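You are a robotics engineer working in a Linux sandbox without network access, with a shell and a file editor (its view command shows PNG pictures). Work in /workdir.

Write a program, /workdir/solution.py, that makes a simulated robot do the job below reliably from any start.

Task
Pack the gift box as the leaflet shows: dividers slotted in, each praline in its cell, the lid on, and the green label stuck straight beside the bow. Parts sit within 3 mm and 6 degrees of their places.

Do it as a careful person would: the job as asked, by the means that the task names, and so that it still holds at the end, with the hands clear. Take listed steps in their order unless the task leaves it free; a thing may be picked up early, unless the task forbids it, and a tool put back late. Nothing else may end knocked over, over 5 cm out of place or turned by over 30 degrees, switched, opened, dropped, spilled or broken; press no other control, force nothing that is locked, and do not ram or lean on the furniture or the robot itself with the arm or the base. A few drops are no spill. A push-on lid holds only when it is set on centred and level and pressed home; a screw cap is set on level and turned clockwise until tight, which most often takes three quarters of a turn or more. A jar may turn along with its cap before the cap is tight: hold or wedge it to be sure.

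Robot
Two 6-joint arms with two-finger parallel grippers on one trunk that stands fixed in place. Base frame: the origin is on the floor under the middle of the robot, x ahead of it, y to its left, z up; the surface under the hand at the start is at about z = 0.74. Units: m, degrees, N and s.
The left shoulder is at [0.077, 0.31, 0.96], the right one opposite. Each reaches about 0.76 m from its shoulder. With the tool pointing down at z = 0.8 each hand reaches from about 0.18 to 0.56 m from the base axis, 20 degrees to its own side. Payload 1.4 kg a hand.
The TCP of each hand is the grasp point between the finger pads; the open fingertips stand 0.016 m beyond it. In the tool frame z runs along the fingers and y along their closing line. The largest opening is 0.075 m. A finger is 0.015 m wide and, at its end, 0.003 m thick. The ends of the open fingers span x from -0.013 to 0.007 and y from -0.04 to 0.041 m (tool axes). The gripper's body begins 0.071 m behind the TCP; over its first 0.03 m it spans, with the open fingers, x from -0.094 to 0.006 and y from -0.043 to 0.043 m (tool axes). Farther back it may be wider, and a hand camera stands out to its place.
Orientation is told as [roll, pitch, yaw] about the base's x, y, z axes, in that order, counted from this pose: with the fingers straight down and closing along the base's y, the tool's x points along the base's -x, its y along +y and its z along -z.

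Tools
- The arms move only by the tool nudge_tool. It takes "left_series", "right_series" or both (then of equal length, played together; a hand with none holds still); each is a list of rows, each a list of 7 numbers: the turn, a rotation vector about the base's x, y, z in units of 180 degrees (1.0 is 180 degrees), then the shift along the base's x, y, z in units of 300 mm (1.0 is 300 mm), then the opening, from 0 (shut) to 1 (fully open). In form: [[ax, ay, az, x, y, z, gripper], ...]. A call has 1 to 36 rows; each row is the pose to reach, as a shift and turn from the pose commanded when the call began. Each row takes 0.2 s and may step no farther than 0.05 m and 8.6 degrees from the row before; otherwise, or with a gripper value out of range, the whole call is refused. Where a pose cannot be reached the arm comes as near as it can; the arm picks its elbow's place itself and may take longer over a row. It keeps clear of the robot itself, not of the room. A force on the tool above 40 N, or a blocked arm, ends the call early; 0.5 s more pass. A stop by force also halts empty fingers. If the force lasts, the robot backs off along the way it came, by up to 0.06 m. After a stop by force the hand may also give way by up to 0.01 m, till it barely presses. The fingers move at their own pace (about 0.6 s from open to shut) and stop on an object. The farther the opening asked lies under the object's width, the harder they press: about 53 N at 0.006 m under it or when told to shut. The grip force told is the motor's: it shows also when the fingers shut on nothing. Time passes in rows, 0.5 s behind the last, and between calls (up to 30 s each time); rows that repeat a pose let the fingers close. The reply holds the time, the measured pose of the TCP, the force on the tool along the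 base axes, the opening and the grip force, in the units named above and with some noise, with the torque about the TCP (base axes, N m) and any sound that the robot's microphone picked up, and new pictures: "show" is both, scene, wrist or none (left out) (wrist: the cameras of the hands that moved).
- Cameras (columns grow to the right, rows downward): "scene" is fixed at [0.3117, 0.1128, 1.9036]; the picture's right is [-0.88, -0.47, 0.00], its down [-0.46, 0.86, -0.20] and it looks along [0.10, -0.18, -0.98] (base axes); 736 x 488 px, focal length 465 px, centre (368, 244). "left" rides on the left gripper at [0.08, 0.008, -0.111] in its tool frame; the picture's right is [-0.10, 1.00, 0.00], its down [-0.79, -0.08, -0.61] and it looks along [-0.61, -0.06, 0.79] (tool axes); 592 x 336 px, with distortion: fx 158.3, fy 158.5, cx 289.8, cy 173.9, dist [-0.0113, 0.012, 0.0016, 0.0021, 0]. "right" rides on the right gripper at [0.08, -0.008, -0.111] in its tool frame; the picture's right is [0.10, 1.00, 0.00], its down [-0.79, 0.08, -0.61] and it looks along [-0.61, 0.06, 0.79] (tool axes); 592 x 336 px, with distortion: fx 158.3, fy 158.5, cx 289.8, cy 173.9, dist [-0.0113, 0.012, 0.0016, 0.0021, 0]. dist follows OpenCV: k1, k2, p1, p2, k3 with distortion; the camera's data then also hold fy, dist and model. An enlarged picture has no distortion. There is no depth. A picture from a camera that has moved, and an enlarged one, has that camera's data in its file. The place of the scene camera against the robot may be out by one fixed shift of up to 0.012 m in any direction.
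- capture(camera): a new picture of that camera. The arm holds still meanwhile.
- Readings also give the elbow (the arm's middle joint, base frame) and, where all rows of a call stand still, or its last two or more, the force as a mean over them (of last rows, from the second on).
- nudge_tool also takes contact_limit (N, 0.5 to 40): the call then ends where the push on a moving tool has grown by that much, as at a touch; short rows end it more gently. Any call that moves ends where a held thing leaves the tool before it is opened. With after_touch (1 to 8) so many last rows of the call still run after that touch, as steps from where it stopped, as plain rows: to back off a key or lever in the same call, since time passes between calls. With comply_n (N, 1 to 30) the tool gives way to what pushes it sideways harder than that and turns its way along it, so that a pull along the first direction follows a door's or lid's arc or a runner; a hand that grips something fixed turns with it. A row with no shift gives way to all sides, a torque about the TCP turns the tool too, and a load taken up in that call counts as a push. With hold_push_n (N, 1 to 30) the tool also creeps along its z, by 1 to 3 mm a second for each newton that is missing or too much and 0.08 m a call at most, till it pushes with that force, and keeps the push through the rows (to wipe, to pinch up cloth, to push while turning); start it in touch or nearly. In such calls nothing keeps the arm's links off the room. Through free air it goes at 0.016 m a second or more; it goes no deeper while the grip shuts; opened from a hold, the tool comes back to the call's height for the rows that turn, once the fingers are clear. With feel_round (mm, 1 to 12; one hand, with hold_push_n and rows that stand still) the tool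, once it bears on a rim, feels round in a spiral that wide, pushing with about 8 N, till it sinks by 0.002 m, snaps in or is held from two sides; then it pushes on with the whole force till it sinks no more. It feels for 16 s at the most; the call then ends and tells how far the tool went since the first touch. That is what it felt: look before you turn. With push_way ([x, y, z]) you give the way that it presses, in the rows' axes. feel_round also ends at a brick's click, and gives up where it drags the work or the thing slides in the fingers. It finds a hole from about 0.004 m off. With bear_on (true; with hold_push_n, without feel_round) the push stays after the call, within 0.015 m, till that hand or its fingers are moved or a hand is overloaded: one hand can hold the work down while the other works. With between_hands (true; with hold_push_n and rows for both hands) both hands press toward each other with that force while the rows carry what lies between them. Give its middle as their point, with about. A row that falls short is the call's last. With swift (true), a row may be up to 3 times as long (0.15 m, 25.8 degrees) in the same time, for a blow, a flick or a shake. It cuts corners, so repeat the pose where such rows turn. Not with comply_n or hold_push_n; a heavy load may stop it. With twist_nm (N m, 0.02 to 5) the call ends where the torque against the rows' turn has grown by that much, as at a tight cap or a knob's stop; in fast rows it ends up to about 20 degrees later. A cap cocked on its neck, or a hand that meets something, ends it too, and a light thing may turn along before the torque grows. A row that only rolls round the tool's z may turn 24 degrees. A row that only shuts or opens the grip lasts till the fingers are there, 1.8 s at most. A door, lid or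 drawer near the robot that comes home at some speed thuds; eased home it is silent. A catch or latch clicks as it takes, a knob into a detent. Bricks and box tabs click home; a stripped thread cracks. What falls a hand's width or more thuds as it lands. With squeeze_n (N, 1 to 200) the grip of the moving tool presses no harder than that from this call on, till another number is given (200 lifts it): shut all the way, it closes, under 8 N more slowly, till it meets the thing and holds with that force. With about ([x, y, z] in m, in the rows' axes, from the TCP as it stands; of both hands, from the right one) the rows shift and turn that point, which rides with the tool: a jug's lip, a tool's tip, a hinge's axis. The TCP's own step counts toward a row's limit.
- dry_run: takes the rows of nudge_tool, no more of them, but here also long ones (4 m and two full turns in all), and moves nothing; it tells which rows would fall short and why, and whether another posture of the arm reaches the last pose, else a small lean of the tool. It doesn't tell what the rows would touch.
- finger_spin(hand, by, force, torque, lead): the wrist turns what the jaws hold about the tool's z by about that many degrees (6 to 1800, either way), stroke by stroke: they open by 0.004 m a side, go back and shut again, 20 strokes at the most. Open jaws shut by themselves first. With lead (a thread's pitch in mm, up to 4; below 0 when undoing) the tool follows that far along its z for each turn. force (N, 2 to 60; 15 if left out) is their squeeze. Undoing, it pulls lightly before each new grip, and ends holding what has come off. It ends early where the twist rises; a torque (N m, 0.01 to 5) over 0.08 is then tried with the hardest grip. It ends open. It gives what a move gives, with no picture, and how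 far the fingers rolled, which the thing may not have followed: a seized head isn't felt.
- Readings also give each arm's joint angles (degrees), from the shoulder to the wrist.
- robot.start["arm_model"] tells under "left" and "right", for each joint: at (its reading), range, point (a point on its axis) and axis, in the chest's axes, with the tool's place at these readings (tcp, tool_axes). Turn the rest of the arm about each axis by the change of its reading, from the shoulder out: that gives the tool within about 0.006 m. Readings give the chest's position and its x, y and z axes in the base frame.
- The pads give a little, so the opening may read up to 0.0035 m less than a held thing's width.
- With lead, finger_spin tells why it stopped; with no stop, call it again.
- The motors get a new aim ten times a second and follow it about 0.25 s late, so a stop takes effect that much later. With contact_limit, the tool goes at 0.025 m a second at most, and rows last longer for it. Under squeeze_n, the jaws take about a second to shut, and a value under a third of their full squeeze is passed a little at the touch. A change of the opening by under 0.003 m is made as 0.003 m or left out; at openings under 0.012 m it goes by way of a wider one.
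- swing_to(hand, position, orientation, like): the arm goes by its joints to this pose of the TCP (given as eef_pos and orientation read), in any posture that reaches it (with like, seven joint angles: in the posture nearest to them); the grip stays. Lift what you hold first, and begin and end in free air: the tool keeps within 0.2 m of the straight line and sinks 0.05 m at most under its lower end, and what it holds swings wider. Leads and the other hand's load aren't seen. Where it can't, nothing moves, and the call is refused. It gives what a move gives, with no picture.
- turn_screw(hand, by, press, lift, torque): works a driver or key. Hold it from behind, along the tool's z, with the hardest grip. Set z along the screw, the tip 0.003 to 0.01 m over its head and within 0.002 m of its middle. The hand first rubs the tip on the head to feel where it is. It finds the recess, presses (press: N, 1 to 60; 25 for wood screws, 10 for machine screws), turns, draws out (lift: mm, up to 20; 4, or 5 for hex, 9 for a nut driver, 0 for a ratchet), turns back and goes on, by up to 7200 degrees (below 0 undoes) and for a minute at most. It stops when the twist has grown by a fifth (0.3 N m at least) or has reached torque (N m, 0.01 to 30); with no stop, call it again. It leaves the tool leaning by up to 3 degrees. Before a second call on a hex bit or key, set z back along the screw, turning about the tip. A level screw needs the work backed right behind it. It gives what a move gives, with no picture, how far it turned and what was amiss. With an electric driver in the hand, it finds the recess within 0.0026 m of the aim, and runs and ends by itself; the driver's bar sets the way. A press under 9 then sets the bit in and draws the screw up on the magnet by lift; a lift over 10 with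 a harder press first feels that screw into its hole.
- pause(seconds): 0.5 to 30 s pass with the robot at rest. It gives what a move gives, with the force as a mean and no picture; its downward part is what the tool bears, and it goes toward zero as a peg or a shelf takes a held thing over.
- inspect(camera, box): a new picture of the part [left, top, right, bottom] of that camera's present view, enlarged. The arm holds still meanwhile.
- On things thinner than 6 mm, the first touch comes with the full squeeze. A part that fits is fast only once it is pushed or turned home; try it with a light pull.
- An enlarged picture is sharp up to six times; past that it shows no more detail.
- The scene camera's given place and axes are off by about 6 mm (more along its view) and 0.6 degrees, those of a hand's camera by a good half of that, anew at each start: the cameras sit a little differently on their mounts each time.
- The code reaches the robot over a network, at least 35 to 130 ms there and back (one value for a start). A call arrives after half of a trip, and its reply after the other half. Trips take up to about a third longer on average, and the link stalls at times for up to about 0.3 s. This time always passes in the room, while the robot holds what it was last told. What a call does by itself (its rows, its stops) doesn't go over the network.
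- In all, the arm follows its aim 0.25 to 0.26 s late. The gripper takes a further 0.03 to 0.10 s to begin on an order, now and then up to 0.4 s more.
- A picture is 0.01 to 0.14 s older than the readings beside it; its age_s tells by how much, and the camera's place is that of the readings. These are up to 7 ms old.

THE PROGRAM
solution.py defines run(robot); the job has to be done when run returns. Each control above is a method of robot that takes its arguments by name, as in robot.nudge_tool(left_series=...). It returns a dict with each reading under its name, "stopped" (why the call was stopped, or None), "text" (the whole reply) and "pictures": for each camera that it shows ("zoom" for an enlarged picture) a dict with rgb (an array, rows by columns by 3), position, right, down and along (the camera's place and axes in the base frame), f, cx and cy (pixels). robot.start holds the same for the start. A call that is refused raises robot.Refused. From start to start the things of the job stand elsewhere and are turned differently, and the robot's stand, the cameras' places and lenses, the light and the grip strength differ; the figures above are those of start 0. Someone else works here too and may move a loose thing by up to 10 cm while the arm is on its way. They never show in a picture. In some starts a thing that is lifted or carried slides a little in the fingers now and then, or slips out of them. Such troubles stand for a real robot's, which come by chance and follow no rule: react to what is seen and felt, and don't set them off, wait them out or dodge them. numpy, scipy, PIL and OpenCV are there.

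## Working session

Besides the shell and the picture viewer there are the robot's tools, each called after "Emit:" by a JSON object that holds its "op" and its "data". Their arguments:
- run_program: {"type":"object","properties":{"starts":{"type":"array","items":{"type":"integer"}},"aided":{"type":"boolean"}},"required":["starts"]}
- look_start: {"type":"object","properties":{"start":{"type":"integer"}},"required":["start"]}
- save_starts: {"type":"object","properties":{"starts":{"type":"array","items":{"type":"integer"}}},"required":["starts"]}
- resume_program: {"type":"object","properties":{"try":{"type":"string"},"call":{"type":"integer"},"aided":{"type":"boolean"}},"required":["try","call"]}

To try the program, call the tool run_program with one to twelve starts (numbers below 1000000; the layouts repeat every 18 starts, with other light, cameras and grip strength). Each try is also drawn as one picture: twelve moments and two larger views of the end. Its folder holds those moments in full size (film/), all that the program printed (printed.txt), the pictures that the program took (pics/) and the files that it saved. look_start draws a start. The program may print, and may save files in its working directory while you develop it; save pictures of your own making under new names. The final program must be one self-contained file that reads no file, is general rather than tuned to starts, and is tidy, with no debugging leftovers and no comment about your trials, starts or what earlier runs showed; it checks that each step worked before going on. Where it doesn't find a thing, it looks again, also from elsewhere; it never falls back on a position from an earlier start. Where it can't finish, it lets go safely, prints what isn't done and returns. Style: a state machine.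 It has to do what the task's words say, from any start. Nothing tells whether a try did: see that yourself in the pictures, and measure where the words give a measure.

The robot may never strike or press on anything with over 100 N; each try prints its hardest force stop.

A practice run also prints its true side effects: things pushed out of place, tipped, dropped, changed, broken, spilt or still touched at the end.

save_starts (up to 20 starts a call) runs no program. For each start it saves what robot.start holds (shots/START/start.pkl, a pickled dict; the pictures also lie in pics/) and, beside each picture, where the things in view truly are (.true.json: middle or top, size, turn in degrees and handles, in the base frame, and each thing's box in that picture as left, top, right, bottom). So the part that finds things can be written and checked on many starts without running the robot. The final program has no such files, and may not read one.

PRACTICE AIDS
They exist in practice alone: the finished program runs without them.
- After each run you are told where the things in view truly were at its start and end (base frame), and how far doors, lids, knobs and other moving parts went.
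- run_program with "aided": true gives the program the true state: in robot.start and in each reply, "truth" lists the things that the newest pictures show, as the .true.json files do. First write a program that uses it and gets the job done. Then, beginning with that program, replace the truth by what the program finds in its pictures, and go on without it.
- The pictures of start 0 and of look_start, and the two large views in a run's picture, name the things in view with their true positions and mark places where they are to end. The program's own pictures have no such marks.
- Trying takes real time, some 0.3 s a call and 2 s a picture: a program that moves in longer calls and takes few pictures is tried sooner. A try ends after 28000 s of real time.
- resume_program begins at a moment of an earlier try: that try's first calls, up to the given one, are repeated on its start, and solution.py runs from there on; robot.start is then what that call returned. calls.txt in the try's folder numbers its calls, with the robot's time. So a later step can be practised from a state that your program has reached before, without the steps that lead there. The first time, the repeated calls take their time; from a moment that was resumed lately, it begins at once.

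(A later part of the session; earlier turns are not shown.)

```bash
cd /workdir && cat src/h_job.py
```

```text
# ---------------------------------------------------------------------------- the job

WORK_POSE = (0.355, -0.16, 150)
STAGE = (0.31, 0.03)
WALL_OPENING, PLATE_OPENING, PRALINE_OPENING, CELL_OPENING = 0.016, 0.02, 0.044, 0.028
DIVIDER_GRIP, CELL_GRIP, PRALINE_SQUEEZE = 0.0085, 0.012, 3
LABEL_OPENING, DAB_OPENING, LABEL_SLOPE = 0.03, 0.022, 25
ATTEMPTS = 6


def pinch(arm, thickness, what, force=200):
    width = arm.close(force)
    LOG("pinch", width)  #DEV
    if not 0.8 * thickness - 0.001 < width < 1.2 * thickness + 0.0015:
        raise Setback("the fingers missed the " + what)


class Packer(Workplace):
    """The states of the job. Each does one step, checks it and returns the next state."""

    def __init__(self, robot):
        super().__init__(robot)
        self.box_place = self.rack_home = self.placed = self.misplacement = self.label_place = self.lost_at = None
        self.rack_pulled = self.closed = self.label_laid = self.labelled = False
        self.tries = Counter()

    def undone(self):
        """The steps of the leaflet that are still to do."""
        steps = [("slot in a divider", divider in self.slotted) for divider in DIVIDERS]
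        steps += [("pack a %s praline" % cell.kind.name, cell in self.packed) for cell in CELLS]
        steps += [("put the lid on", self.closed), ("stick the label on", self.labelled)]
        return [step for step, done in steps if not done]

    def start(self):
        for arm in (self.left, self.right):
            arm.swing(resting_pose(arm))
        self.parked = {"left", "right"}
        return self.choose

    def choose(self):
        """Goes on with what a hand holds, or else with the first thing that is not done."""
        if self.missing and not (self.load and self.load.thing is self.missing):
            return self.look_again
        if self.load:
            carriers = {BOX: self.set_box, LID: self.set_lid, LABEL: self.aim_label}
            carriers.update(dict.fromkeys(DIVIDERS, self.show_divider))
            return carriers.get(self.load.thing, self.place_praline if self.load.goal is not None else self.stage_praline)
        for wanted, state in ((not self.right.calibrated, self.calibrate_right),
                              (LID not in self.known and not self.closed, self.survey_near),
                              (self.placed, self.check_praline),
                              (PACKAGE in self.known and not self.closed, self.check_lid),
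                              (self.box_astray(), self.take_box),
                              (not self.left.calibrated, self.calibrate_left),
                              (len(self.slotted) < len(DIVIDERS), self.take_divider),
                              (LABEL not in self.known and not self.closed, self.survey_far),
                              (len(self.packed) < len(CELLS), self.take_praline),
                              (not self.closed, self.take_lid),
                              (not self.labelled, self.press_label if self.label_laid else self.take_label)):
            if wanted:
                return state
        return self.finish

    def recover(self):
        """Lifts the hands off the work after a setback. A hand keeps what it still holds."""
        for arm in (self.right, self.left):
            if arm.name in self.parked:
                continue
            arm.send([arm.command] * 4)
            if self.load and self.load.arm is arm and not self.load.present:
                self.load, self.lost_at = None, self.load.pose[:3, 3]
            if arm.grip == 0 and not (self.load and self.load.arm is arm):
                arm.open_to(arm.opening + 0.004)
            arm.line(raised(arm.pose, np.clip(0.83 - arm.pose[2, 3], 0.005, 0.05)), step=0.006, free=False)
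        return self.choose

    def look_again(self):
        self.find(self.missing)
        return self.choose

    def finish(self):
        """Sets down what a hand still holds, clears the hands away and tells what is not done."""
        if self.load:
            load, spot = self.load, self.free_spot(self.load)
            self.travel(load.arm, load.tool(raised(spot, 0.02)))
            load.arm.line(load.tool(spot), step=0.004, free=False)
            self.let_go(load.arm, load.width + 0.012)
        for arm in (self.right, self.left):
            self.park(arm)

    def free_spot(self, load):
        """A place on the table with room for what a hand holds."""
        solids, arm = self.solids(load.thing), load.arm
        frames = [(np.hypot(x - load.pose[0, 3], y - load.pose[1, 3]), at((x, y, TABLE), level(load.pose)))
                  for x, y in product(np.arange(0.25, 0.6, 0.04), np.arange(-0.4, 0.45, 0.04))]
        return cheapest(frames, lambda frame: self.cost(arm, load.tool(raised(frame, 0.01)), PLATE_OPENING, solids[1:])
                        + crowding(clearance(frame, footprint(load.thing), solids[1:]), 0.02), "set the part down")

    # ------------------------------------------------------------------------ getting ready

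    def calibrate_right(self):
        self.calibrate(self.right)
        return self.choose

    def calibrate_left(self):
        self.calibrate(self.left)
        return self.choose

    def survey_near(self):
        self.rack_home = self.find(RACK)
        for point in ((0.3, -0.03), (0.46, 0.0)):
            self.note_pralines(self.overview(self.right, point))
        self.find(LID)
        return self.choose

    def survey_far(self):
        self.find(LABEL)
        for point in LOOKOUTS[Praline][:4]:
            self.note_pralines(self.overview(self.left, point))
        LOG([(p.kind.name[0], V(p.pose)[:2]) for p in self.loose])  #DEV
        return self.choose

    def box_astray(self):
        """Whether the open box is still to be brought to its working place, or has left it."""
        if self.box_place is None or BOX not in self.known:
            return not self.closed
        distance, angle = gap(self.known[BOX], self.box_place)
        return distance > 0.035 or angle > 12

    def take_box(self):
        """Takes the box by a wall to carry it to a free place that suits both arms."""
        arm, box, solids = self.right, self.known[BOX], self.solids(BOX)
        x, y, yaw = WORK_POSE
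        places = [(norm([dx / 0.04, dy / 0.05, turn / 20]) ** 2, pose((x + dx, y + dy, TABLE), UP * (yaw + turn)))
                  for dx, dy, turn in product(np.arange(-0.015, 0.05, 0.015), np.arange(-0.06, 0.1, 0.015), range(-10, 31, 10))]
        obstacles = self.solids(BOX, *self.packed)[1:]
        place = cheapest(places, lambda frame: 3 * crowding(clearance(frame, footprint(BOX), obstacles), 0.05),
                         "find room for the box")
        spots, depth = ((0,), 0.007) if self.slotted else ((-PITCH / 2, PITCH / 2), 0.012)
        grips = [(tilt / 60, shift(y=side * (BOX_WIDTH - WALL) / 2) @ plate_grip(along, BOX_HEIGHT - depth, tilt, turn), place @ rot_z(flip))
                 for side, along, tilt, turn, flip in product((-1, 1), spots, range(0, 41, 10), (0, 180), (0,) if self.slotted else (0, 180))]
        grip, goal = cheapest(grips, lambda grip, goal: sum(self.cost(arm, frame @ grip, WALL_OPENING, solids, 0.004)
                                                            for frame in (box, goal)), "take the box")
        self.approach(arm, BOX, grip, WALL_OPENING)
        pinch(arm, WALL, "box")
        self.load, self.box_place = Load(arm, BOX, inv(grip), goal), place
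        return self.set_box

    def set_box(self):
        arm, load = self.right, self.load
        self.travel(arm, load.tool(raised(load.goal, 0.012)), 0.79)
        self.known[BOX] = load.pose
        self.measure(arm, BOX)
        arm.line(load.goal @ inv(self.known[BOX]) @ arm.pose, step=0.004, free=False)
        self.known[BOX] = self.box_place
        self.let_go(arm, WALL_OPENING)
        self.measure(arm, BOX)
        return self.choose

    # ------------------------------------------------------------------------ dividers

    def divider_grip(self, divider, rack):
        """The best way to move a divider: (cost, (grip, its place in the box's frame))."""
        arm, solids = self.right, self.solids(divider)
        spots = (-PITCH / 2, PITCH / 2) if divider is LONG_DIVIDER else (-0.016, -0.012, 0.012, 0.016)
        grips = [(tilt, plate_grip(along, DIVIDER_GRIP, tilt, turn))
                 for along, tilt, turn in product(spots, range(-10, 36, 5), (0, 180))]
        options = [(abs(tilt) / 40 + arm.model.strain(rack @ divider.slot @ grip), grip, divider.place @ rot_z(flip))
                   for tilt, grip in grips for flip in (0, 180)]
        return best_of(options, lambda grip, place: self.cost(arm, self.known[BOX] @ place @ grip, 0.008, solids, 0.005))

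    def take_divider(self):
        """Draws the next divider out of the rack; a rack that was pulled near is first pushed back with it."""
        arm, divider, rack = self.right, DIVIDERS[len(self.slotted)], self.known[RACK]
        push_back = self.rack_pulled and divider is not LONG_DIVIDER
        cost, way = self.divider_grip(divider, self.rack_home if push_back else rack)
        LOG("divider", round(cost, 2))  #DEV
        if cost > 2 and push_back:
            self.rack_home = blend(self.rack_home, rack, 0.25)
            raise Setback("the rack cannot be pushed all the way back")
        if cost > 2:
            return self.pull_rack
        grip, place = way
        self.approach(arm, RACK, divider.slot @ grip, PLATE_OPENING)
        pinch(arm, DIVIDER_THICKNESS, "divider")
        if push_back:
            self.slide_rack(self.rack_home)
            self.rack_pulled = False
        self.load = Load(arm, divider, inv(grip), place)
        arm.line(raised(arm.pose, 0.012), step=0.003, free=False)
        return self.show_divider

    def slide_rack(self, goal):
        """Slides the rack by the divider in the fingers. The arm yields to its friction, so it aims further."""
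        arm, aim = self.right, self.right.pose
        held = inv(aim) @ self.known[RACK]
        for _ in range(4):
            left = (goal[:3, 3] - self.known[RACK][:3, 3]) * (1, 1, 0)
            LOG("rack left", left * 1e3, arm.readings["right_ft_force"])  #DEV
            if norm(left) < 0.007:
                break
            aim = pose(left) @ aim
            if gap(aim, pose(left) @ arm.pose)[0] > 0.025:
                break
            arm.line(aim, step=0.005, free=False)
            self.known[RACK] = arm.pose @ held
            self.measure(arm, RACK)
        arm.line(arm.pose, free=False)

    def pull_rack(self):
        """Pulls the rack by a short divider, just far enough to bring the next divider within reach."""
        arm, rack, solids = self.right, level(self.known[RACK]), self.solids(RACK)[1:]
        wanted, *others = DIVIDERS[len(self.slotted):]
        ways = [(other, *self.divider_grip(other, rack)) for other in others]
        grip = cheapest([(cost + 30 * abs(other.slot[1, 3]), other.slot @ way[0]) for other, cost, way in ways if way],
                        lambda _: 0, "reach the rack")
        goals = [(np.hypot(x, y) / 0.1, rack @ shift(x, y)) for x, y in product(np.arange(-0.12, -0.02, 0.015), np.arange(-0.06, 0.07, 0.02))]
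        goal = cheapest(goals, lambda goal: self.divider_grip(wanted, goal @ shift(0.008))[0] + arm.model.strain(goal @ grip)
                        + crowding(clearance(goal, footprint(RACK), solids), 0.02), "bring the rack within reach")
        LOG("pull", V(inv(rack) @ goal))  #DEV
        self.approach(arm, RACK, grip, PLATE_OPENING)
        pinch(arm, DIVIDER_THICKNESS, "divider")
        self.rack_pulled = wanted is LONG_DIVIDER
        self.slide_rack(goal)
        self.let_go(arm, PLATE_OPENING)
        self.measure(arm, RACK)
        return self.choose

    def show_divider(self):
        """The left camera measures from the side how the divider sits in the right hand."""
        arm, eye, load, divider = self.right, self.left, self.load, self.load.thing
        point = self.known[BOX][:3, 3] + UP * 0.11
        sideways = [(0, load.tool(pose(point, UP * (eye.model.azimuth(point) + turn)))) for turn in (-90, 90)]
        self.travel(arm, cheapest(sideways, arm.model.strain, "show a divider"))
        self.travel(eye, eye.facing(point, 64) @ shift(0.035, 0, -0.15), alone=False)
        view = eye.look(apply(load.pose, cuboid(*divider.size)), 0.02)
        plate = track(view, divider.edges, load.pose, (0.01, 0.006, 0.01, 1, 10, 2), (40, 24, 12, 6, 3, 2))
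        fingers = track(view, pinching_edges, at(load.tool(plate.pose)[:3, 3], arm.pose),
                        (0.008, 0.0003, 0.008, 0.2, 1, 0.2), (20, 12, 6, 3, 2))
        grip = inv(plate.pose) @ fingers.pose
        LOG("shown %.2f %.2f" % (plate.share, fingers.share), V(grip @ load.held), V(inv(arm.pose) @ fingers.pose))  #DEV
        if min(plate.share, fingers.share) < 0.5:
            raise Setback("the divider is not seen clearly in the fingers")
        load.held = inv(at(grip[:3, 3] * (1, 0, 1), rot_y(rotation_vector(grip @ load.held)[1]) @ inv(load.held)))
        return self.insert_divider

    def insert_divider(self):
        """Dips one end under the rim, feels the wall with it and sways the divider down into its guides."""
        arm, load, divider = self.right, self.load, self.load.thing
        way = np.sign(apply(inv(load.held), arm.mount[:3, 3])[0])
        # The long divider's guides have no funnels, so its ends find them one after the other.
        slant, dip, sway, rounds = (14, 5, 3.5, np.eye(2)) if divider is LONG_DIVIDER else (6.5, 3, 2, np.ones((1, 2)))

        def tool(push, depths, sways=(0, 0)):
            """Millimetres: the push along the divider, the depths of its ends under the rim, and their sways."""
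            corner = shift(way * (divider.length / 2 + push / 1e3), sways[0] / 1e3, BOX_HEIGHT - FLOOR - depths[0] / 1e3)
            turn = way * np.degrees([0, depths[0] - depths[1], sways[0] - sways[1]]) / 1e3 / divider.length
            return load.tool(self.known[BOX] @ load.goal @ corner @ pose(turn=turn) @ shift(-way * divider.length / 2))
        self.hover(arm, BOX, lambda: tool(-3, (-12, -12 - slant)))
        arm.settle(tool(-3, (-5, -5 - slant)), 0.0008)
        depths = np.array([6.0, 4.0])
        arm.line(tool(-3, (dip, dip - slant)), tool(2, (dip, dip - slant)), tool(2, depths), step=0.002, free=False)
        arm.settle(tool(0.5, depths), 0.001, tries=3)
        self.tries[divider] += 1
        if divider is LONG_DIVIDER or self.tries[divider] % 3 == 0:
            for ends in rounds:
                arm.line(*[tool(0.5, depths + ends * 1.8 * k, ends * sway * side)
                           for k, side in enumerate((-1, 1, -1, 1, -1, 0.5, 0), 1)], step=0.0008, free=False)
                depths = depths + ends * 12.6
        else:
            for depth in (8, 11, 14, 17):
                arm.settle(tool(0, (depth, depth)), 0.0007, 0.0015, 3)
        for depth, allowed in ((22, 0.008), (30, 0.004)):
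< truncated lines 275-398 >
...@ load.goal) @ load.pose))  #DEV
        if gap(arm.pose, target)[0] > 0.005:
            raise Setback("the %s praline does not go into its cell" % kind.name)
        # A wider opening would wedge the fingers in the cell.
        LOG(TRUE(self, self.open_cells()[kind]))  #DEV
        self.placed = self.open_cells()[kind]
        self.let_go(arm, CELL_OPENING)
        return self.choose

    def check_praline(self):
        """Looks straight down into the cell."""
        arm, cell, kind, solids = self.right, self.placed, self.placed.kind, self.solids()
        leans = [(abs(tilt + 15) / 20, rot_z(turn) @ rot_y(-tilt) @ FINGERS_DOWN)
                 for turn, tilt in product((-110, -90, -70, 70, 90, 110), range(-20, 6, 5))]
        above = cheapest([(cost, cell.pose @ shift(*UP * 0.165 - apply(lean, arm.mount[:3, 3])) @ lean) for cost, lean in leans],
                         lambda tool: self.cost(arm, self.known[BOX] @ tool, CELL_OPENING, solids), "look into a cell")
        self.hover(arm, BOX, lambda: self.known[BOX] @ above)
        frame = self.known[BOX] @ cell.pose
        view = arm.look(apply(frame, cuboid(*Praline.size)), 0.015)
        fit = kind.fit(view, frame, (0.004, 0.004, 0.0003, 0.3, 0.3, 8 if kind.flats else 0.1), on_gold=True)
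        self.misplacement = inv(frame) @ fit.pose
        LOG("check", kind.name, "%.2f" % fit.share, V(self.misplacement), TRUE(self, cell))  #DEV
        if fit.share < 0.3:
            self.placed, self.lost_at = None, frame[:3, 3]
            raise Setback("the %s praline is not in its cell" % kind.name)
        distance, angle = gap(frame, fit.pose)
        if distance > min(0.0018 + 0.0003 * self.tries[cell], 0.0028) or angle > 4:
            return self.centre_praline
        self.packed.append(cell)
        self.placed = None
        return self.choose

    def centre_praline(self):
        """Takes a praline that sits badly by its top and slides it to the middle of its cell."""
        arm, cell, kind = self.right, self.placed, self.placed.kind
        self.tries[cell] += 1
        if self.tries[cell] > 4:
            self.tries[cell] = 3
            raise Setback("the %s praline does not stay in the middle of its cell" % kind.name)
        grip = cheapest([(abs(tilt - 15) / 20, cell.pose @ praline_grip(direction, tilt, 0, CELL_GRIP + 0.003, kind.width))
                         for direction, tilt in product((-90, 90), (10, 15, 20, 25))],
                        lambda grip: arm.model.strain(self.known[BOX] @ grip), "reach into a cell")
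        x, y = self.misplacement[:2, 3]
        self.approach(arm, BOX, shift(0.7 * x, y) @ grip, kind.width + 0.003)
        pinch(arm, kind.width, "praline", PRALINE_SQUEEZE)
        across = apply(inv(self.known[BOX]), arm.pose[:3, 3])[1] - y
        arm.settle(self.known[BOX] @ shift(0, across - grip[1, 3], 0.001) @ grip, 0.0005, 0.0015)
        self.let_go(arm, CELL_OPENING)
        return self.check_praline

    # ------------------------------------------------------------------------ lid

    def take_lid(self):
        """Takes the lid by the ends of its bow, in a way that also suits the box."""
        arm, lid, solids = self.right, self.find(LID), self.solids(LID)
        grips = [(tilt / 40, praline_grip(direction, tilt, 0, LID_HEIGHT + 0.002, FULL_OPENING), rot_z(flip) @ LID_SEAT)
                 for direction, tilt, flip in product((-90, 90), range(9, 56, 3), (0, 180))]
        grip, seat = cheapest(grips, lambda grip, seat: self.cost(arm, lid @ grip, FULL_OPENING, solids)
                              + arm.model.strain(self.known[BOX] @ seat @ grip), "take the lid")
        LOG("lid grip", V(grip))  #DEV
        self.approach(arm, LID, grip, FULL_OPENING)
        pinch(arm, BOW, "bow", 25)
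        self.load = Load(arm, LID, inv(arm.pose) @ self.known[LID], seat)
        arm.line(raised(arm.pose, 0.02), step=0.004, free=False)
        return self.set_lid

    def set_lid(self):
        """Hooks a far corner of the lid over the box, draws the box into line with it and lowers the rest."""
        arm, load = self.right, self.load
        ways = -np.sign(apply(inv(load.held), arm.mount[:3, 3])[1]) * np.ones(2)
        corner = np.r_[ways * (np.array(LID.size[:2]) / 2 - LID_WALL), 0]

        def tool(draw, depth, rises=(0, 0)):
            """Millimetres: how far the corner is drawn in and lies under the rim, and the other corners over it."""
            place = np.r_[ways * (np.array(BOX.size[:2]) / 2 - draw / 1e3), BOX_HEIGHT - LID_SEAT[2, 3] - depth / 1e3]
            slopes = np.degrees(np.array(rises) / 2e3 / corner[:2])
            return load.tool(self.known[BOX] @ load.goal @ pose(place, (-slopes[1], slopes[0], 0)) @ pose(-corner))
        self.hover(arm, BOX, lambda: tool(-5, -70, (12, 12)))
        fit = track(arm.look(apply(load.pose, LID.corners), 0.015), lid_edges, load.pose, (0.002, 0.006, 0.006, 6, 1, 1))
        LOG("lid in hand %.2f" % fit.share, V(inv(load.pose) @ fit.pose))  #DEV
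        if fit.share < LID.share:
            raise Setback("the lid is not seen clearly in the fingers")
        load.held = inv(arm.pose) @ fit.pose
        arm.line(tool(-5, -6, (12, 12)), step=0.01)
        arm.settle(tool(-5, -4, (12, 12)), 0.001, tries=3)
        arm.line(tool(-5, 8, (12, 12)), tool(2, 8, (12, 12)), step=0.002, free=False)
        arm.line(tool(3, 7, (0, 12)), tool(4, 6), step=0.001, free=False)
        arm.line(tool(3.5, 13), tool(3.5, 21), step=0.002, free=False)
        seated = load.pose
        height = (inv(self.known[BOX] @ load.goal) @ seated)[2, 3]
        LOG("lid rel", V(inv(self.known[BOX] @ load.goal) @ seated), arm.readings["right_ft_force"])  #DEV
        if height > 0.0035:
            raise Setback("the lid stands %.0f mm high" % (height * 1e3))
        arm.line(load.tool(seated), free=False)
        self.known[LID], self.known[PACKAGE] = seated, seated @ inv(load.goal)
        self.let_go(arm, FULL_OPENING, 0.06)
        return self.check_lid

    def check_lid(self):
        """The ribbon must lie where a lid that is right down on the box has it."""
        view = self.right.look(apply(self.known[PACKAGE], PACKAGE.corners))
        self.measure(self.right, PACKAGE, view)
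        seat = self.known[PACKAGE] @ LID_SEAT
        fit = track(view, ribbon_edges, seat, (0.003, 0.002, 0.004, 2, 0.5, 0.5))
        LOG("ribbon %.2f" % fit.share, V(inv(seat) @ fit.pose))  #DEV
        if fit.share < 0.4 or gap(seat, fit.pose)[0] > 0.004:
            self.known[BOX] = self.known.pop(PACKAGE)
            raise Setback("the lid does not sit right")
        del self.known[BOX], self.known[LID]
        self.closed = True
        return self.choose

    # ------------------------------------------------------------------------ label

    def take_label(self):
        """Pinches the end that sticks out of the dispenser and peels the label off upward."""
        arm = self.left
        self.travel(arm, self.viewpoint(arm, self.find(LABEL)[:3, 3], 0.07, 20))
        self.measure(arm, LABEL)
        label = self.known[LABEL] = level(self.known[LABEL])
        grip = cheapest([(abs(pitch - 12) / 20, label_grip(pitch)) for pitch in range(8, 29, 4)],
                        lambda grip: arm.model.strain(label @ grip) + arm.model.strain(label @ grip @ shift(z=-0.035)),
                        "reach the label")
        arm.grip = LABEL_OPENING / FULL_OPENING
        self.travel(arm, label @ grip @ shift(z=-0.035), 0.84)
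        fit = track(arm.look(apply(label, LABEL.corners), 0.025), label_edges, label, [0.004] * 3 + [0.7] * 3, (20, 10, 4, 2))
        LOG("label %.2f" % fit.share, V(inv(label) @ fit.pose), V(grip))  #DEV
        if fit.share < 0.3:
            raise Setback("the label is not where it was")
        target = at(fit.pose[:3, 3], label) @ grip
        arm.line(target, step=0.005)
        arm.settle(target, 0.001, 0.001, 4)
        arm.close()
        self.load = Load(arm, LABEL, inv(label_grip(0)))
        arm.line(raised(arm.pose, 0.03), raised(arm.pose, 0.05), step=0.003, free=False)
        return self.aim_label

    def label_tool(self, height, back=0.0):
        """The left tool with the label sloping down to its far edge, which is this high over its place."""
        far = self.known[PACKAGE] @ self.label_place @ LABEL_FRONT
        return self.load.tool(far @ shift(-back, 0, height) @ rot_y(LABEL_SLOPE) @ inv(LABEL_FRONT))

    def watch_label(self):
        point = apply(self.known[PACKAGE] @ self.label_place, (0.015, 0, 0))
        self.travel(self.right, self.viewpoint(self.right, point, 0.1, 15, 10), 0.87, alone=False)

    def measure_package(self):
        """Measures the closed box, and by the ribbon how the lid lies within its play. Returns the picture."""
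        view = self.right.look(apply(self.known[PACKAGE], PACKAGE.corners))
        self.measure(self.right, PACKAGE, view)
        fit = track(view, ribbon_edges, self.known[PACKAGE] @ LID_SEAT, (0.001, 0.0007, 0.0002, 0.1, 0.1, 0.1), (6, 3, 2))
        LOG("ribbon %.2f" % fit.share, V(inv(self.known[PACKAGE] @ LID_SEAT) @ fit.pose))  #DEV
        if fit.share < 0.4:
            raise Setback("the lid does not sit right")
        self.known[PACKAGE] = fit.pose @ inv(LID_SEAT)
        return view

    def aim_label(self):
        """Steered by the right camera, brings the label's far edge just above its place."""
        arm, eye, load = self.left, self.right, self.load

        def strain(place):
            self.label_place = place
            return arm.model.strain(self.label_tool(0))
        self.label_place = cheapest([(0, rot_z(flip) @ LABEL_PLACE) for flip in (0, 180)], strain, "bring the label to the lid")
        self.travel(arm, self.label_tool(0.03), 0.84)
        self.watch_label()
        for height in (0.01, 0.003, 0.003, 0.003, 0.003, 0.003):
            self.measure_package()
            fit = track(eye.look(apply(load.pose, LABEL.corners), 0.02), label_edges, load.pose,
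                        [0.01] * 3 + [3] * 3, (60, 30, 12, 6, 3, 2))
            LOG("label in hand %.2f" % fit.share, V(inv(load.pose) @ fit.pose))  #DEV
            if fit.share < LABEL.share:
                raise Setback("the label is not seen clearly in the fingers")
            load.held = inv(arm.pose) @ fit.pose
            off = inv(self.known[PACKAGE] @ self.label_place @ LABEL_FRONT) @ load.pose @ LABEL_FRONT
            LOG("off", V(off))  #DEV
            if norm(off[:2, 3]) < 0.0012 and off[2, 3] < 0.005:
                return self.lay_label
            arm.settle(self.label_tool(height), 0.0005, 0.001)
        raise Setback("the label does not come over its place")

    def lay_label(self):
        """Lowers the label step by step. Its far edge slides ahead as it bends, and is steered onto its place."""
        arm, eye, load = self.left, self.right, self.load
        for height, back in ((-0.002, 0.001), (-0.005, 0.0012), (-0.007, 0.0008), *[(-0.007, 0)] * 4):
            arm.settle(self.label_tool(height, back), 0.0004, 0.001)
            view = self.measure_package()
            far = self.known[PACKAGE] @ self.label_place @ LABEL_FRONT
            fit = track(view, label_front_edges, far @ rot_y(12), (0.003, 0.003, 0.0002, 0.5, 10, 2), (12, 6, 3, 2))
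            off, supposed = (inv(far) @ fit.pose)[:2, 3], (inv(far) @ load.pose @ LABEL_FRONT)[:2, 3]
            LOG("far edge %.2f" % fit.share, V(inv(far) @ fit.pose), supposed * 1e3)  #DEV
            if fit.share < 0.5:
                raise Setback("the label's edge is not seen clearly")
            if height <= -0.007 and norm(off) < 0.0007:
                break
            load.held = inv(arm.pose) @ far @ shift(*(off - supposed)) @ inv(far) @ load.pose
        down, *away = [self.label_tool(*way) for way in ((-0.014, 0.0015), (-0.011, 0.0015), (-0.011, 0.028), (0.02, 0.07))]
        # The label's glue holds on to the lower finger, so the other hand keeps the label down.
        self.dab(0.023)
        arm.line(down, step=0.002, free=False)
        arm.grip, self.load, self.label_laid = 0.012 / FULL_OPENING, None, True
        arm.line(*away[:2], step=0.002, free=False)
        arm.line(away[2], step=0.008)
        return self.press_label

    def dab(self, *spots):
        """Presses the right fingertips on the label at these places along it, and stays on the last one."""
        arm, place = self.right, self.known[PACKAGE] @ self.label_place
        grip = cheapest([(0, plate_grip(0, 0, 25, turn)) for turn in (0, 180)],
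                        lambda grip: arm.model.strain(place @ grip), "press the label") @ shift(-0.006, 0, -0.001)
        arm.grip = DAB_OPENING / FULL_OPENING
        for spot in spots:
            tool = place @ shift(spot) @ grip
            arm.line(raised(arm.pose, 0.008), raised(tool, 0.006), step=0.008)
            arm.settle(raised(tool, 0.004), 0.001, 0.002, 2)
            depth = 0.006
            for _ in range(3):
                arm.line(raised(tool, -depth), step=0.003, free=False)
                reached = tool[2, 3] - arm.pose[2, 3]
                if depth - reached > 0.004:
                    break
                depth = reached + 0.006
            LOG("dab", V(inv(place) @ arm.pose @ inv(grip)), arm.readings["right_ft_force"])  #DEV

    def press_label(self):
        arm = self.right
        self.dab(0.008, -0.008, -0.023)
        arm.line(raised(arm.pose, 0.015), raised(arm.pose, 0.04), step=0.008)
        arm.grip = 1.0
        self.park(self.left)
        return self.check_label

    def check_label(self):
        self.watch_label()
        view = self.measure_package()
        place = self.known[PACKAGE] @ self.label_place
        fit = track(view, label_edges, place, (0.005, 0.005, 0.002, 0.5, 0.5, 5), (30, 12, 6, 3, 2))
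        LOG("final %.2f" % fit.share, V(inv(place) @ fit.pose))  #DEV
        FINAL(self)  #DEV
        distance, angle = gap(place, fit.pose)
        if fit.share < LABEL.share:
            raise Setback("the label is not seen on the lid")
        if distance > 0.003 or angle > 6:
            print("The label is stuck %.1f mm and %.0f degrees off its place." % (distance * 1e3, angle))
        self.labelled = True
        return self.choose


def run(robot):
    robot = WATCH(robot)  #DEV
    job = Packer(robot)
    state, setbacks = job.start, Counter()
    job, state = RESUME(robot, job, state)  #DEV
    while state:
        CHECKPOINT(robot, job, state)  #DEV
        try:
            state = state()
        except (Setback, robot.Refused) as trouble:
            LOG("SETBACK", trouble)  #DEV
            stage = len(job.undone())
            setbacks[stage] += 1
            if setbacks[stage] == ATTEMPTS:
                print("Giving up:", trouble)
            state = job.recover if setbacks[stage] < ATTEMPTS else job.finish if setbacks[stage] < ATTEMPTS + 2 else None
    print("Not done: " + ", ".join(job.undone()) if job.undone() else "The gift box is packed.")
```

```bash
cd /workdir && sed -n 270,402p src/h_job.py
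```

```text
                depths = depths + ends * 12.6
        else:
            for depth in (8, 11, 14, 17):
                arm.settle(tool(0, (depth, depth)), 0.0007, 0.0015, 3)
        for depth, allowed in ((22, 0.008), (30, 0.004)):
            arm.line(tool(0, (depth, depth)), step=0.003, free=False)
            height = (inv(self.known[BOX] @ load.goal) @ load.pose)[2, 3]
            LOG("height", V(inv(self.known[BOX] @ load.goal) @ load.pose), arm.readings["right_ft_force"])  #DEV
            if height > allowed:
                raise Setback("a divider stands %.0f mm high" % (height * 1e3))
        self.let_go(arm, 0.008)
        self.slotted.append(divider)
        return self.choose

    # ------------------------------------------------------------------------ pralines

    def open_cells(self):
        """The empty cells of the row that is being filled."""
        row = CELLS[:len(KINDS)] if len(self.packed) < len(KINDS) else CELLS[len(KINDS):]
        return {cell.kind: cell for cell in row if cell not in self.packed}

    def fetch_grip(self, arm, praline):
        """The best grip to bring a loose praline near: (cost, (grip, no place in the box)).

        For the longest reach the hand leans far over and rolls its camera away from the table.
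        """
        solids, kind, frame = self.solids(praline), praline.kind, praline.pose
        radial = arm.model.azimuth(frame[:3, 3]) - yaw_of(frame)
        directions = np.arange(90, 450, kind.flats) if kind.flats else radial + np.arange(-90, 91, 15)
        leans = [(tilt, 0, 0.007) for tilt in range(0, 56, 5)]
        if norm(frame[:2, 3] - arm.model.shoulder[:2]) > 0.62:
            directions = directions[np.abs(wrap(directions - radial)) < 50]
            leans += product(range(42, 67, 3), range(-50, 51, 10), (0.004, 0.01))
        grips = [(abs(tilt - 15) / 40 + abs(wrap(direction - radial)) / 150 + abs(roll) / 25 + (height > 0.008) * abs(roll) / 50,
                  praline_grip(direction, tilt, roll, height, PRALINE_OPENING))
                 for direction, (tilt, roll, height) in product(directions, leans)]
        return best_of([(cost + arm.model.strain(frame @ grip), grip, None) for cost, grip in grips],
                       lambda grip, _: crowding(clearance(frame @ grip, hand_spheres(PRALINE_OPENING), solids), 0.007))

    def packing_grip(self, arm, praline):
        """The best grip to put a praline into its cell: (cost, (grip, its place in the box's frame))."""
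        solids, kind, box = self.solids(praline), praline.kind, self.known[BOX]
        cell, options = self.open_cells()[kind], []
        for direction, tilt in product((-90, 90), (10, 15, 20, 25)):
            grip = praline_grip(direction, tilt, 0, CELL_GRIP, kind.width)
            placing = abs(tilt - 15) / 20 + arm.model.strain(box @ cell.pose @ grip)
            options += [(placing + arm.model.strain(praline.pose @ rot_z(turn) @ grip), rot_z(turn) @ grip, cell.pose @ rot_z(-turn))
                        for turn in np.arange(0, 360 * np.isfinite(placing), kind.period or 15)]
        return best_of([(cost + abs(wrap(heading(-(praline.pose @ grip)[:3, 0]) - arm.model.azimuth(praline.pose[:3, 3]))) / 150, grip, place)
                        for cost, grip, place in options],
                       lambda grip, _: crowding(clearance(praline.pose @ grip, hand_spheres(PRALINE_OPENING), solids), 0.007))

    def take_praline(self):
        """Takes a staged praline for its cell, or else the handiest one that the row needs."""
        needed = [praline for praline in self.loose if praline.kind in self.open_cells()]
        if not needed:
            return self.search_praline
        options = [(norm(praline.pose[:2, 3] - arm.model.shoulder[:2]) / 0.1, arm, praline, self.fetch_grip)
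                   for praline in needed for arm in (self.left, self.right)]
        options += [(-9, self.right, praline, self.packing_grip) for praline in needed if praline.staged]
        arm, praline, plan = cheapest(options, lambda arm, praline, plan: plan(arm, praline)[0], "reach a praline")
        arm.grip, moved = PRALINE_OPENING / FULL_OPENING, np.inf
        for _ in range(6):
            cost, way = plan(arm, praline)
            if not way:
                raise Setback("there is no grip on the %s praline" % praline.kind.name)
            target = praline.pose @ way[0]
            distance, angle = gap(arm.pose, raised(target, 0.03))
            if moved < 0.012 and distance < 0.015 and angle < 20:
                break
            self.travel(arm, raised(target, 0.03), 0.79)
            moved = self.measure_praline(arm, praline)
        else:
            raise Setback("the %s praline keeps moving" % praline.kind.name)
        LOG("take", arm.name, plan.__name__, "%.2f" % cost, V(way[0]))  #DEV
        arm.line(raised(target, 0.02), raised(target, 0.001), step=0.008)
        arm.settle(target, 0.001, 0.0015, 3)
        pinch(arm, praline.kind.width, "praline", PRALINE_SQUEEZE)
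        self.loose.remove(praline)
        held = inv(way[0])
        held[::2, 3] = (inv(arm.pose) @ praline.pose)[::2, 3]
        self.load = Load(arm, praline, held, way[1])
        return self.choose

    def search_praline(self):
        """Looks all over the table for a missing praline, first where a hand last lost something."""
        for point in ([] if self.lost_at is None else [self.lost_at]) + list(LOOKOUTS[Praline]):
            self.note_pralines(self.overview(self.arm_for(point), point))
            if any(praline.kind in self.open_cells() for praline in self.loose):
                return self.take_praline
        raise Setback("a praline is not to be seen")

    def stage_praline(self):
        """Sets the praline down on a free spot, turned so that the right hand can pack it."""
        load, solids = self.load, self.solids()
        arm, praline = load.arm, load.thing

        def cost(frame):
            total = self.cost(arm, load.tool(frame), PRALINE_OPENING, solids)
            return total if np.isinf(total) else total + self.packing_grip(self.right, Praline(praline.kind, frame))[0]
        radial = yaw_of(load.pose) - heading(-arm.pose[:3, 0])
        points = np.array([(x, y, TABLE) for x, y in product(np.arange(0.25, 0.5, 0.03), np.arange(-0.06, 0.16, 0.03))])
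        rooms = np.min([solid.distance(points) for solid in solids[1:]], axis=0) - Praline.size[0] / 2
        frame = cheapest([(norm(point[:2] - STAGE) / 0.1 + crowding(room, 0.045) + abs(turn) / 100,
                           pose(point, UP * (arm.model.azimuth(point) + radial + turn)))
                          for point, room in zip(points, rooms) for turn in range(-90, 91, 15 if praline.kind.flats else 30)],
                         cost, "set a praline down")
        LOG("stage", V(frame))  #DEV
        self.travel(arm, load.tool(raised(frame, 0.012)), 0.79)
        arm.line(load.tool(raised(frame, 0.002)), step=0.004, free=False)
        praline.pose, praline.staged = at((*load.pose[:2, 3], TABLE), level(load.pose)), True
        self.loose.append(praline)
        self.let_go(arm, PRALINE_OPENING, 0.03)
        return self.choose

    def place_praline(self):
        """Looks at the box and at the praline in the fingers, and sets the praline into its cell."""
        load, arm, kind = self.load, self.right, self.load.thing.kind
        self.hover(arm, BOX, lambda: load.tool(raised(self.known[BOX] @ load.goal, BOX_HEIGHT + 0.004)))
        frame = load.pose @ inv(load.goal) @ self.open_cells()[kind].pose
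        view, spread = arm.look(apply(frame, cuboid(*Praline.size)), 0.02), (0.0005, 0.004, 0.0007, 3, 0.3, 2 if kind.flats else 0.1)
        fit = max((kind.fit(view, frame, spread, on_gold=on_gold) for on_gold in (False, True)), key=lambda fit: fit.share)
        LOG("in hand %.2f" % fit.share, V(inv(frame) @ fit.pose))  #DEV
        if fit.share > 0.3:
            load.held = inv(arm.pose) @ at(fit.pose[:3, 3], load.pose)
        target = load.tool(raised(self.known[BOX] @ load.goal, 0.0035))
        arm.line(raised(target, 0.02), raised(target, 0.001), step=0.005)
        arm.settle(target, 0.0006, 0.0015)
        LOG("release", V(inv(self.known[BOX] @ load.goal) @ load.pose))  #DEV
        if gap(arm.pose, target)[0] > 0.005:
            raise Setback("the %s praline does not go into its cell" % kind.name)
        # A wider opening would wedge the fingers in the cell.
        LOG(TRUE(self, self.open_cells()[kind]))  #DEV
```

```bash
cd /workdir && cat src/g_cell.py src/f_room.py
```

```text
# ---------------------------------------------------------------------------- the workplace

WORK_AREA = (0.2, 0.84, -0.72, 0.55)
PRALINE_AREA = (0.2, 0.84, -0.3, 0.55)
TRAVEL_HEIGHTS = (0.79, 0.81, 0.84, 0.87, 0.91)
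# Where on the table the cameras are aimed, in this order, to search for each thing.
LOOKOUTS = {BOX: ((0.44, -0.12), (0.33, -0.25), (0.45, 0.05), (0.55, -0.2)),
            RACK: ((0.52, -0.42), (0.44, -0.52), (0.6, -0.32)),
            LID: ((0.6, -0.08), (0.5, -0.2), (0.6, 0.08), (0.38, 0.05)),
            PACKAGE: ((0.36, -0.14), (0.44, -0.04), (0.4, -0.26)),
            LABEL: ((0.52, 0.38), (0.44, 0.44), (0.58, 0.28)),
            Praline: ((0.52, 0.26), (0.36, 0.32), (0.36, 0.08), (0.5, 0.08), (0.66, 0.2), (0.6, 0.0),
                      (0.46, 0.0), (0.3, -0.03), (0.46, -0.2), (0.28, -0.25), (0.26, 0.18), (0.6, 0.4))}


def level(frame):
    return pose(frame[:3, 3], UP * yaw_of(frame))


def raised(frame, by):
    return shift(z=by) @ frame


def resting_pose(arm):
    return arm.facing((0.3, 0.4 * arm.model.side, 0.95), 10)


@dataclass
class Load:
    """What a hand holds: the thing, its frame in the tool's frame and where it is meant to go."""
    arm: Arm
    thing: object
    held: np.ndarray
    goal: object = None

    def __post_init__(self):
        self.width = self.arm.opening

    @property
    def present(self):
        return self.arm.grip == 0 and self.arm.opening > 0.6 * self.width - 0.0003

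    @property
    def pose(self):
        return self.arm.pose @ self.held

    def tool(self, frame):
        return frame @ inv(self.held)


class Workplace:
    """The two arms, what they know of the things on the table, and how they look and get about."""

    def __init__(self, robot):
        readings = dict(robot.start)
        self.left, self.right = Arm(robot, readings, "left"), Arm(robot, readings, "right")
        self.known = {}
        self.loose, self.packed, self.slotted = [], [], []
        self.parked, self.load, self.missing = set(), None, None

    def solids(self, *without):
        """Everything that the hands must keep clear of, but for the things named."""
        def whole(shape, frame):
            if shape is BOX:
                return box_walls(frame)
            if shape is LABEL:
                return [Solid(at((*apply(frame, (0.038, 0, 0))[:2], TABLE), frame), (0.14, 0.12, DISPENSER_HEIGHT))]
            extra = [Solid(frame, (BOW, 0.02, shape.size[2] + 0.02))] if shape in (LID, PACKAGE) else []
            return [Solid(frame, shape.size)] + extra
        solids = [TABLE_TOP, ROBOT_BASE]
        for shape, frame in self.known.items():
            solids += whole(shape, frame) if shape not in without else []
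        for divider in DIVIDERS:
            holder, frame = (BOX, divider.place) if divider in self.slotted else (RACK, divider.slot)
            if holder in self.known and holder not in without and divider not in without:
                solids.append(Solid(self.known[holder] @ frame, divider.size))
        frames = [praline.pose for praline in self.loose if praline not in without]
        frames += [self.known[BOX] @ cell.pose for cell in self.packed if BOX in self.known and cell not in without]
        return solids + [Solid(frame, Praline.size, 0.0145) for frame in frames]

    def cost(self, arm, tool, opening, solids, wanted=0.012):
        strain = arm.model.strain(tool)
        return strain if np.isinf(strain) else strain + crowding(clearance(tool, hand_spheres(opening), solids), wanted)

    def travel(self, arm, target, lowest=0.81, alone=True):
        """Goes up, across by the joints and down again, as low as the hand and its load stay clear."""
        if alone:
            self.park(self.right if arm is self.left else self.left)
        self.parked.discard(arm.name)
        spheres, solids, start = hand_spheres(round(arm.opening, 3)), self.solids(), arm.pose
        if self.load and self.load.arm is arm:
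            spheres, solids = np.vstack([spheres, footprint(self.load.thing, self.load.held)]), self.solids(self.load.thing)
        for height in [height for height in TRAVEL_HEIGHTS if height >= lowest]:
            above, over = (raised(end, max(height - end[2, 3], 0)) for end in (start, target))
            up, down = arm.model.line(start, above, 0.02), arm.model.line(over, target, 0.02)
            count = int(max(np.abs(down[0] - up[-1]).max() / 5, gap(above, over)[0] / 0.04)) + 1
            across = np.linspace(up[-1], arm.model.line(over, over, 1)[0], count + 1)
            if min(clearance(arm.model.forward(q), spheres, solids) for q in across) > 0.012:
                break
        arm.follow([*up, *across[1:], *down])

    def park(self, arm):
        if arm.name not in self.parked:
            self.travel(arm, resting_pose(arm), 0.84, alone=False)
            self.parked.add(arm.name)

    def viewpoint(self, arm, point, distance, tilt=0, turn=0):
        """A pose from which the camera sees a point this far ahead of the fingers."""
        solids = self.solids()
        options = [(extra / 30, arm.facing(point, tilt + extra, turn) @ shift(z=-distance)) for extra in range(0, 64, 4)]
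        return cheapest(options, lambda tool: self.cost(arm, tool, FULL_OPENING, solids, 0.04), "look from there")

    def overview(self, arm, point, distance=0.24):
        """Goes to take a wide picture of the table around a point."""
        self.travel(arm, self.viewpoint(arm, (*point[:2], TABLE), distance))
        return arm.look(apply(arm.pose, [(x, y, 0.24) for x in (0.1, -0.14) for y in (-0.27, 0.27)]), 0)

    def arm_for(self, point):
        return self.left if point[1] > 0.04 and self.left.calibrated else self.right

    def recognise(self, view, shape, area, yaw=0):
        """The fit of a thing that stands somewhere in this area, if the picture shows it."""
        score, guess = search(view, shape.pattern, area, np.arange(-90, 90, 4) + yaw)
        guess = raised(guess, DISPENSER_HEIGHT if shape is LABEL else 0)
        fit = track(view, shape.edges, guess, [0.015] * 3 + [4] * 3, (24, 12, 6, 3, 2))
        LOG("recognise", shape.name, "%.2f %.2f" % (score, fit.share), V(fit.pose))  #DEV
        return fit if fit.share > shape.share and score > (0.35 if fit.share > 0.85 else 0.55) else None

    def find(self, shape):
        """Searches the table for a thing, beginning where it was last seen."""
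        last = self.known.get(shape)
        for point in ([] if last is None else [last[:2, 3]]) + list(LOOKOUTS[shape]):
            view = self.overview(self.arm_for(point), point)
            fit = self.recognise(view, shape, WORK_AREA, 0 if last is None else yaw_of(last))
            if fit:
                self.known[shape], self.missing = level(fit.pose), None
                return self.known[shape]
        raise Setback("the %s is not to be seen" % shape.name)

    def measure(self, arm, shape, view=None):
        """Measures a known thing from where the arm is. Returns how far it is from where it was."""
        last = self.known[shape]
        view = view or arm.look(apply(last, shape.corners))
        fit = track(view, shape.edges, last, [0.005] * 3 + [1.5] * 3, (16, 8, 4, 2, 2))
        LOG("measure", shape.name, "%.2f" % fit.share, V(fit.pose))  #DEV
        if fit.share < 0.55 or gap(fit.pose, last)[0] > 0.005:
            afresh = self.recognise(view, shape, around(last[:3, 3], 0.12), yaw_of(last))
            fit = afresh if afresh and afresh.share > fit.share else fit
        if fit.share < shape.share:
            self.missing = shape
            raise Setback("the %s is not where it was" % shape.name)
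        self.known[shape], self.missing = fit.pose, None
        return norm(apply(fit.pose, shape.corners) - apply(last, shape.corners), axis=1).max()

    def hover(self, arm, shape, target):
        """Goes to target(), a pose that depends on where a thing is, until a look shows the thing there."""
        for _ in range(5):
            self.travel(arm, target())
            if self.measure(arm, shape) < 0.008:
                return
        raise Setback("the %s keeps moving" % shape.name)

    def approach(self, arm, shape, grip, opening):
        """Brings the open fingers to a grip on a known thing, after a last look from just above."""
        arm.grip = opening / FULL_OPENING
        self.hover(arm, shape, lambda: raised(self.known[shape] @ grip, 0.03))
        target = self.known[shape] @ grip
        arm.line(raised(target, 0.016), step=0.008)
        arm.settle(raised(target, 0.016), 0.003, 0.004, 3)
        arm.line(raised(target, 0.001), step=0.004)
        arm.settle(target, 0.001, 0.0012, 4)

    def let_go(self, arm, opening, rise=0.04):
        self.load = None
        arm.open_to(opening)
        arm.line(raised(arm.pose, 0.015), raised(arm.pose, rise), step=0.008)

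    def note_pralines(self, view, area=PRALINE_AREA):
        """Brings the list of loose pralines up to date for the part of the table in this picture."""
        def shown(point):
            pixels = view.project(cuboid(0.04, 0.04, 0.025) + point)
            return (area[0] < point[0] - 0.01 < area[1] - 0.02 and area[2] < point[1] - 0.01 < area[3] - 0.02
                    and view.holds(pixels, 4).all() and view.sample(view.clear, pixels[None]).all())
        solids = [Solid(frame, (*shape.size[:2], 1)) for shape, frame in self.known.items() if shape in (BOX, RACK)]
        fresh = []
        for _, point, kind in sorted(((*spot, kind) for kind in KINDS for spot in kind.spots(view, area)),
                                     key=lambda spot: -spot[0]):
            if (all(solid.distance(point[None])[0] > 0.006 for solid in solids)
                    and all(norm(point - other.pose[:3, 3]) > 0.02 for other in fresh)):
                same = [old for old in self.loose if old.kind is kind and norm(point - old.pose[:3, 3]) < 0.018]
                fresh.append(same[0] if same and same[0] not in fresh else Praline(kind, pose(point)))
        self.loose = fresh + [old for old in self.loose if not shown(old.pose[:3, 3])
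                              and all(gap(old.pose, new.pose)[0] > 0.022 for new in fresh)]

    def measure_praline(self, arm, praline):
        """Measures a loose praline from close by. Returns how far it is from where it was."""
        last, kind = praline.pose, praline.kind
        view = arm.look(apply(last, cuboid(*praline.size)), 0.03)
        near = [point for _, point in kind.spots(view, around(last[:3, 3], 0.04))]
        point = min(near, key=lambda point: norm(point - last[:3, 3]), default=last[:3, 3])
        ray = point + UP * kind.spot_height - view.camera[:3, 3]
        spread = (0.015, 0.015, 0.001 if praline.staged else 0.005, 2, 2, 15 if kind.flats else 0.1)
        fits = []
        for rise in (0, 0.005, -0.005):
            guess = at(point + ray * rise / ray[2], level(last))
            fits.append(kind.fit(view, guess, spread, np.arange(0, kind.flats or 1, 15)))
            if fits[-1].share > kind.share + 0.25:
                break
        fit = max(fits, key=lambda fit: fit.share)
        LOG("praline", kind.name, len(near), "%.2f" % fit.share, V(fit.pose), len(fits))  #DEV
        if fit.share < kind.share:
            self.loose.remove(praline)
            self.note_pralines(self.overview(arm, last[:2, 3], 0.2))
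            raise Setback("the %s praline is not where it was" % kind.name)
        praline.pose = level(fit.pose)
        return gap(praline.pose, last)[0]

    def calibrate(self, arm):
        """Learns the arm's camera and joints from its own fingers and from five looks at the box."""
        side = arm.model.side
        arm.open_to(FULL_OPENING)
        self.travel(arm, at((0.36, 0.1 * side, 1.0), rot_y(-15) @ FINGERS_DOWN))
        balance_colours(arm)
        for point in ((0.25, 0.22), (0.27, 0.36), (0.26, 0.08), (0.3, 0.48)):
            self.travel(arm, at((point[0], point[1] * side, 0.88), FINGERS_DOWN))
            if calibrate_mount(arm):
                break
        else:
            raise Setback("the fingertips are not seen clearly")
        first = BOX not in self.known
        box = self.find(BOX) if first else self.known[BOX]
        box, sightings = at((*box[:2, 3], TABLE), level(box)), []
        for tilt, turn in ((10, 0), (30, -50), (5, 55), (35, 35), (5, -35)):
            self.travel(arm, self.viewpoint(arm, box[:3, 3], 0.21, tilt, turn) @ shift(x=0.03))
            view = arm.look(apply(box, BOX.corners), 0.03)
            fit = self.recognise(view, BOX, around(box[:3, 3], 0.12), yaw_of(box))
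            if fit:
                sightings.append((arm.model.inverse(view.tool) - arm.offsets, inv(view.tool) @ fit.pose, fit.covariance))
        if len(sightings) >= 4:
            box, error = calibrate_joints(arm, sightings, box, (0.03, 0.03, 5) if first else (0.003, 0.003, 0.5))
            LOG("calibrated", arm.name, arm.offsets, V(box), "%.1f" % (error * 1e3))  #DEV
            self.known[BOX], arm.calibrated = box, error < 0.004
        if not arm.calibrated:
            raise Setback("the looks at the box do not agree")


# ---------------------------------------------------------------------------- keeping clear


@dataclass
class Solid:
    """An upright block with rounded vertical edges that stands on its frame's origin."""
    frame: np.ndarray
    size: tuple
    radius: float = 0.0

    def distance(self, points):
        local = (points - self.frame[:3, 3]) @ self.frame[:3, :3]
        flat = np.abs(local[:, :2]) - np.array(self.size[:2]) / 2 + self.radius
        beside = norm(np.maximum(flat, 0), axis=1) + np.minimum(flat.max(1), 0) - self.radius
        above = local[:, 2] - self.size[2]
        return np.hypot(np.maximum(beside, 0), np.maximum(above, 0)) + np.minimum(np.maximum(beside, above), 0)


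TABLE_TOP = Solid(shift(z=TABLE), (9, 9, 0))
ROBOT_BASE = Solid(shift(z=TABLE), (0.33, 0.85, 0.113))


@lru_cache(maxsize=None)
def hand_spheres(opening):
    """The hand as rows of (x, y, z, radius) in the tool's frame."""
    depths, backs, thicknesses = FINGER_SECTIONS[::-1].T
    rows = []
    for z in (FINGERTIP, 0.011, 0.006, 0.0, -0.008, -0.018, -0.03, -0.048, -0.068):
        back, thickness = np.interp(z, depths, backs), np.interp(z, depths, thicknesses)
        for x in np.linspace(0.006, back, 3 + int(-back / 0.012)):
            rows += [(x, side * (opening / 2 + y), z, 0) for side in (-1, 1) for y in (0, thickness)]
    rows += [(x, y, -0.086, 0.016) for x in (-0.08, -0.044, -0.008) for y in (-0.03, 0, 0.03)]
    rows += [(-0.044, 0, z, 0.04) for z in (-0.13, -0.17)]
    rows += [(x, 0, -0.121, 0.008) for x in (0.02, 0.04, 0.06)] + [(0.088, 0, -0.121, 0.018)]
    return np.array(rows)


def clearance(tool, spheres, solids):
    points = apply(tool, spheres[:, :3])
    return min((solid.distance(points) - spheres[:, 3]).min() for solid in solids)


def crowding(room, wanted):
    """What it costs to have less room than wanted; touching is out of the question."""
    return np.inf if room < 0.0005 else 4 * max(1 - room / wanted, 0) ** 2


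def best_of(options, cost):
    """The lowest total cost and its choice. An option is (base cost, *choice); cost(*choice) adds to it."""
    lowest, best = np.inf, None
    for base, *choice in sorted(options, key=lambda option: option[0]):
        if base >= lowest:
            break
        total = base + cost(*choice)
        if total < lowest:
            lowest, best = total, choice
    return lowest, best


def cheapest(options, cost, what):
    best = best_of(options, cost)[1]
    if best is None:
        raise Setback("there is no way to " + what)
    return best[0] if len(best) == 1 else best


def box_walls(box):
    walls = [(shift(y=side * (BOX_WIDTH - WALL) / 2), (BOX_LENGTH, WALL, BOX_HEIGHT)) for side in (-1, 1)]
    walls += [(shift(x=side * (BOX_LENGTH - WALL) / 2), (WALL, BOX_WIDTH, BOX_HEIGHT)) for side in (-1, 1)]
    return [Solid(box @ frame, size) for frame, size in walls]


def footprint(thing, frame=np.eye(4), step=0.02):
    """Points all over the underside of a thing, as spheres without a radius."""
    xs, ys = (np.linspace(-side / 2, side / 2, 2 + int(side / step)) for side in thing.size[:2])
    return np.pad(apply(frame, [(x, y, 0.002) for x in xs for y in ys]), ((0, 0), (0, 1)))


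def plate_grip(along, depth, tilt, turn):
    """The tool on an upright plate that runs along x, with the fingers' lowest corner at this height."""
    lean = rot_z(turn) @ rot_y(-tilt) @ FINGERS_DOWN @ shift(z=-FINGERTIP)
    return shift(along, 0, depth + 0.006 * abs(np.sin(np.radians(tilt)))) @ lean


def label_grip(pitch):
    """The tool on the label's free end, with the fingers sloping down to it at this angle."""
    return shift(0.012 - LABEL_LENGTH / 2) @ rot_y(pitch - 90) @ rot_z(90) @ FINGERS_DOWN @ shift(z=-FINGERTIP)


def praline_grip(direction, tilt, roll, height, opening):
    """The tool round a praline's axis, with the lowest corner of the open fingers at this height."""
    lean = rot_z(direction) @ rot_y(-tilt) @ rot_z(roll) @ FINGERS_DOWN @ shift(z=0.004 - FINGERTIP)
    corners = [(x, side * (opening / 2 + 0.003), FINGERTIP) for x in (-0.005, 0.006) for side in (-1, 1)]
    return shift(z=height - apply(lean, corners)[:, 2].min()) @ lean
```

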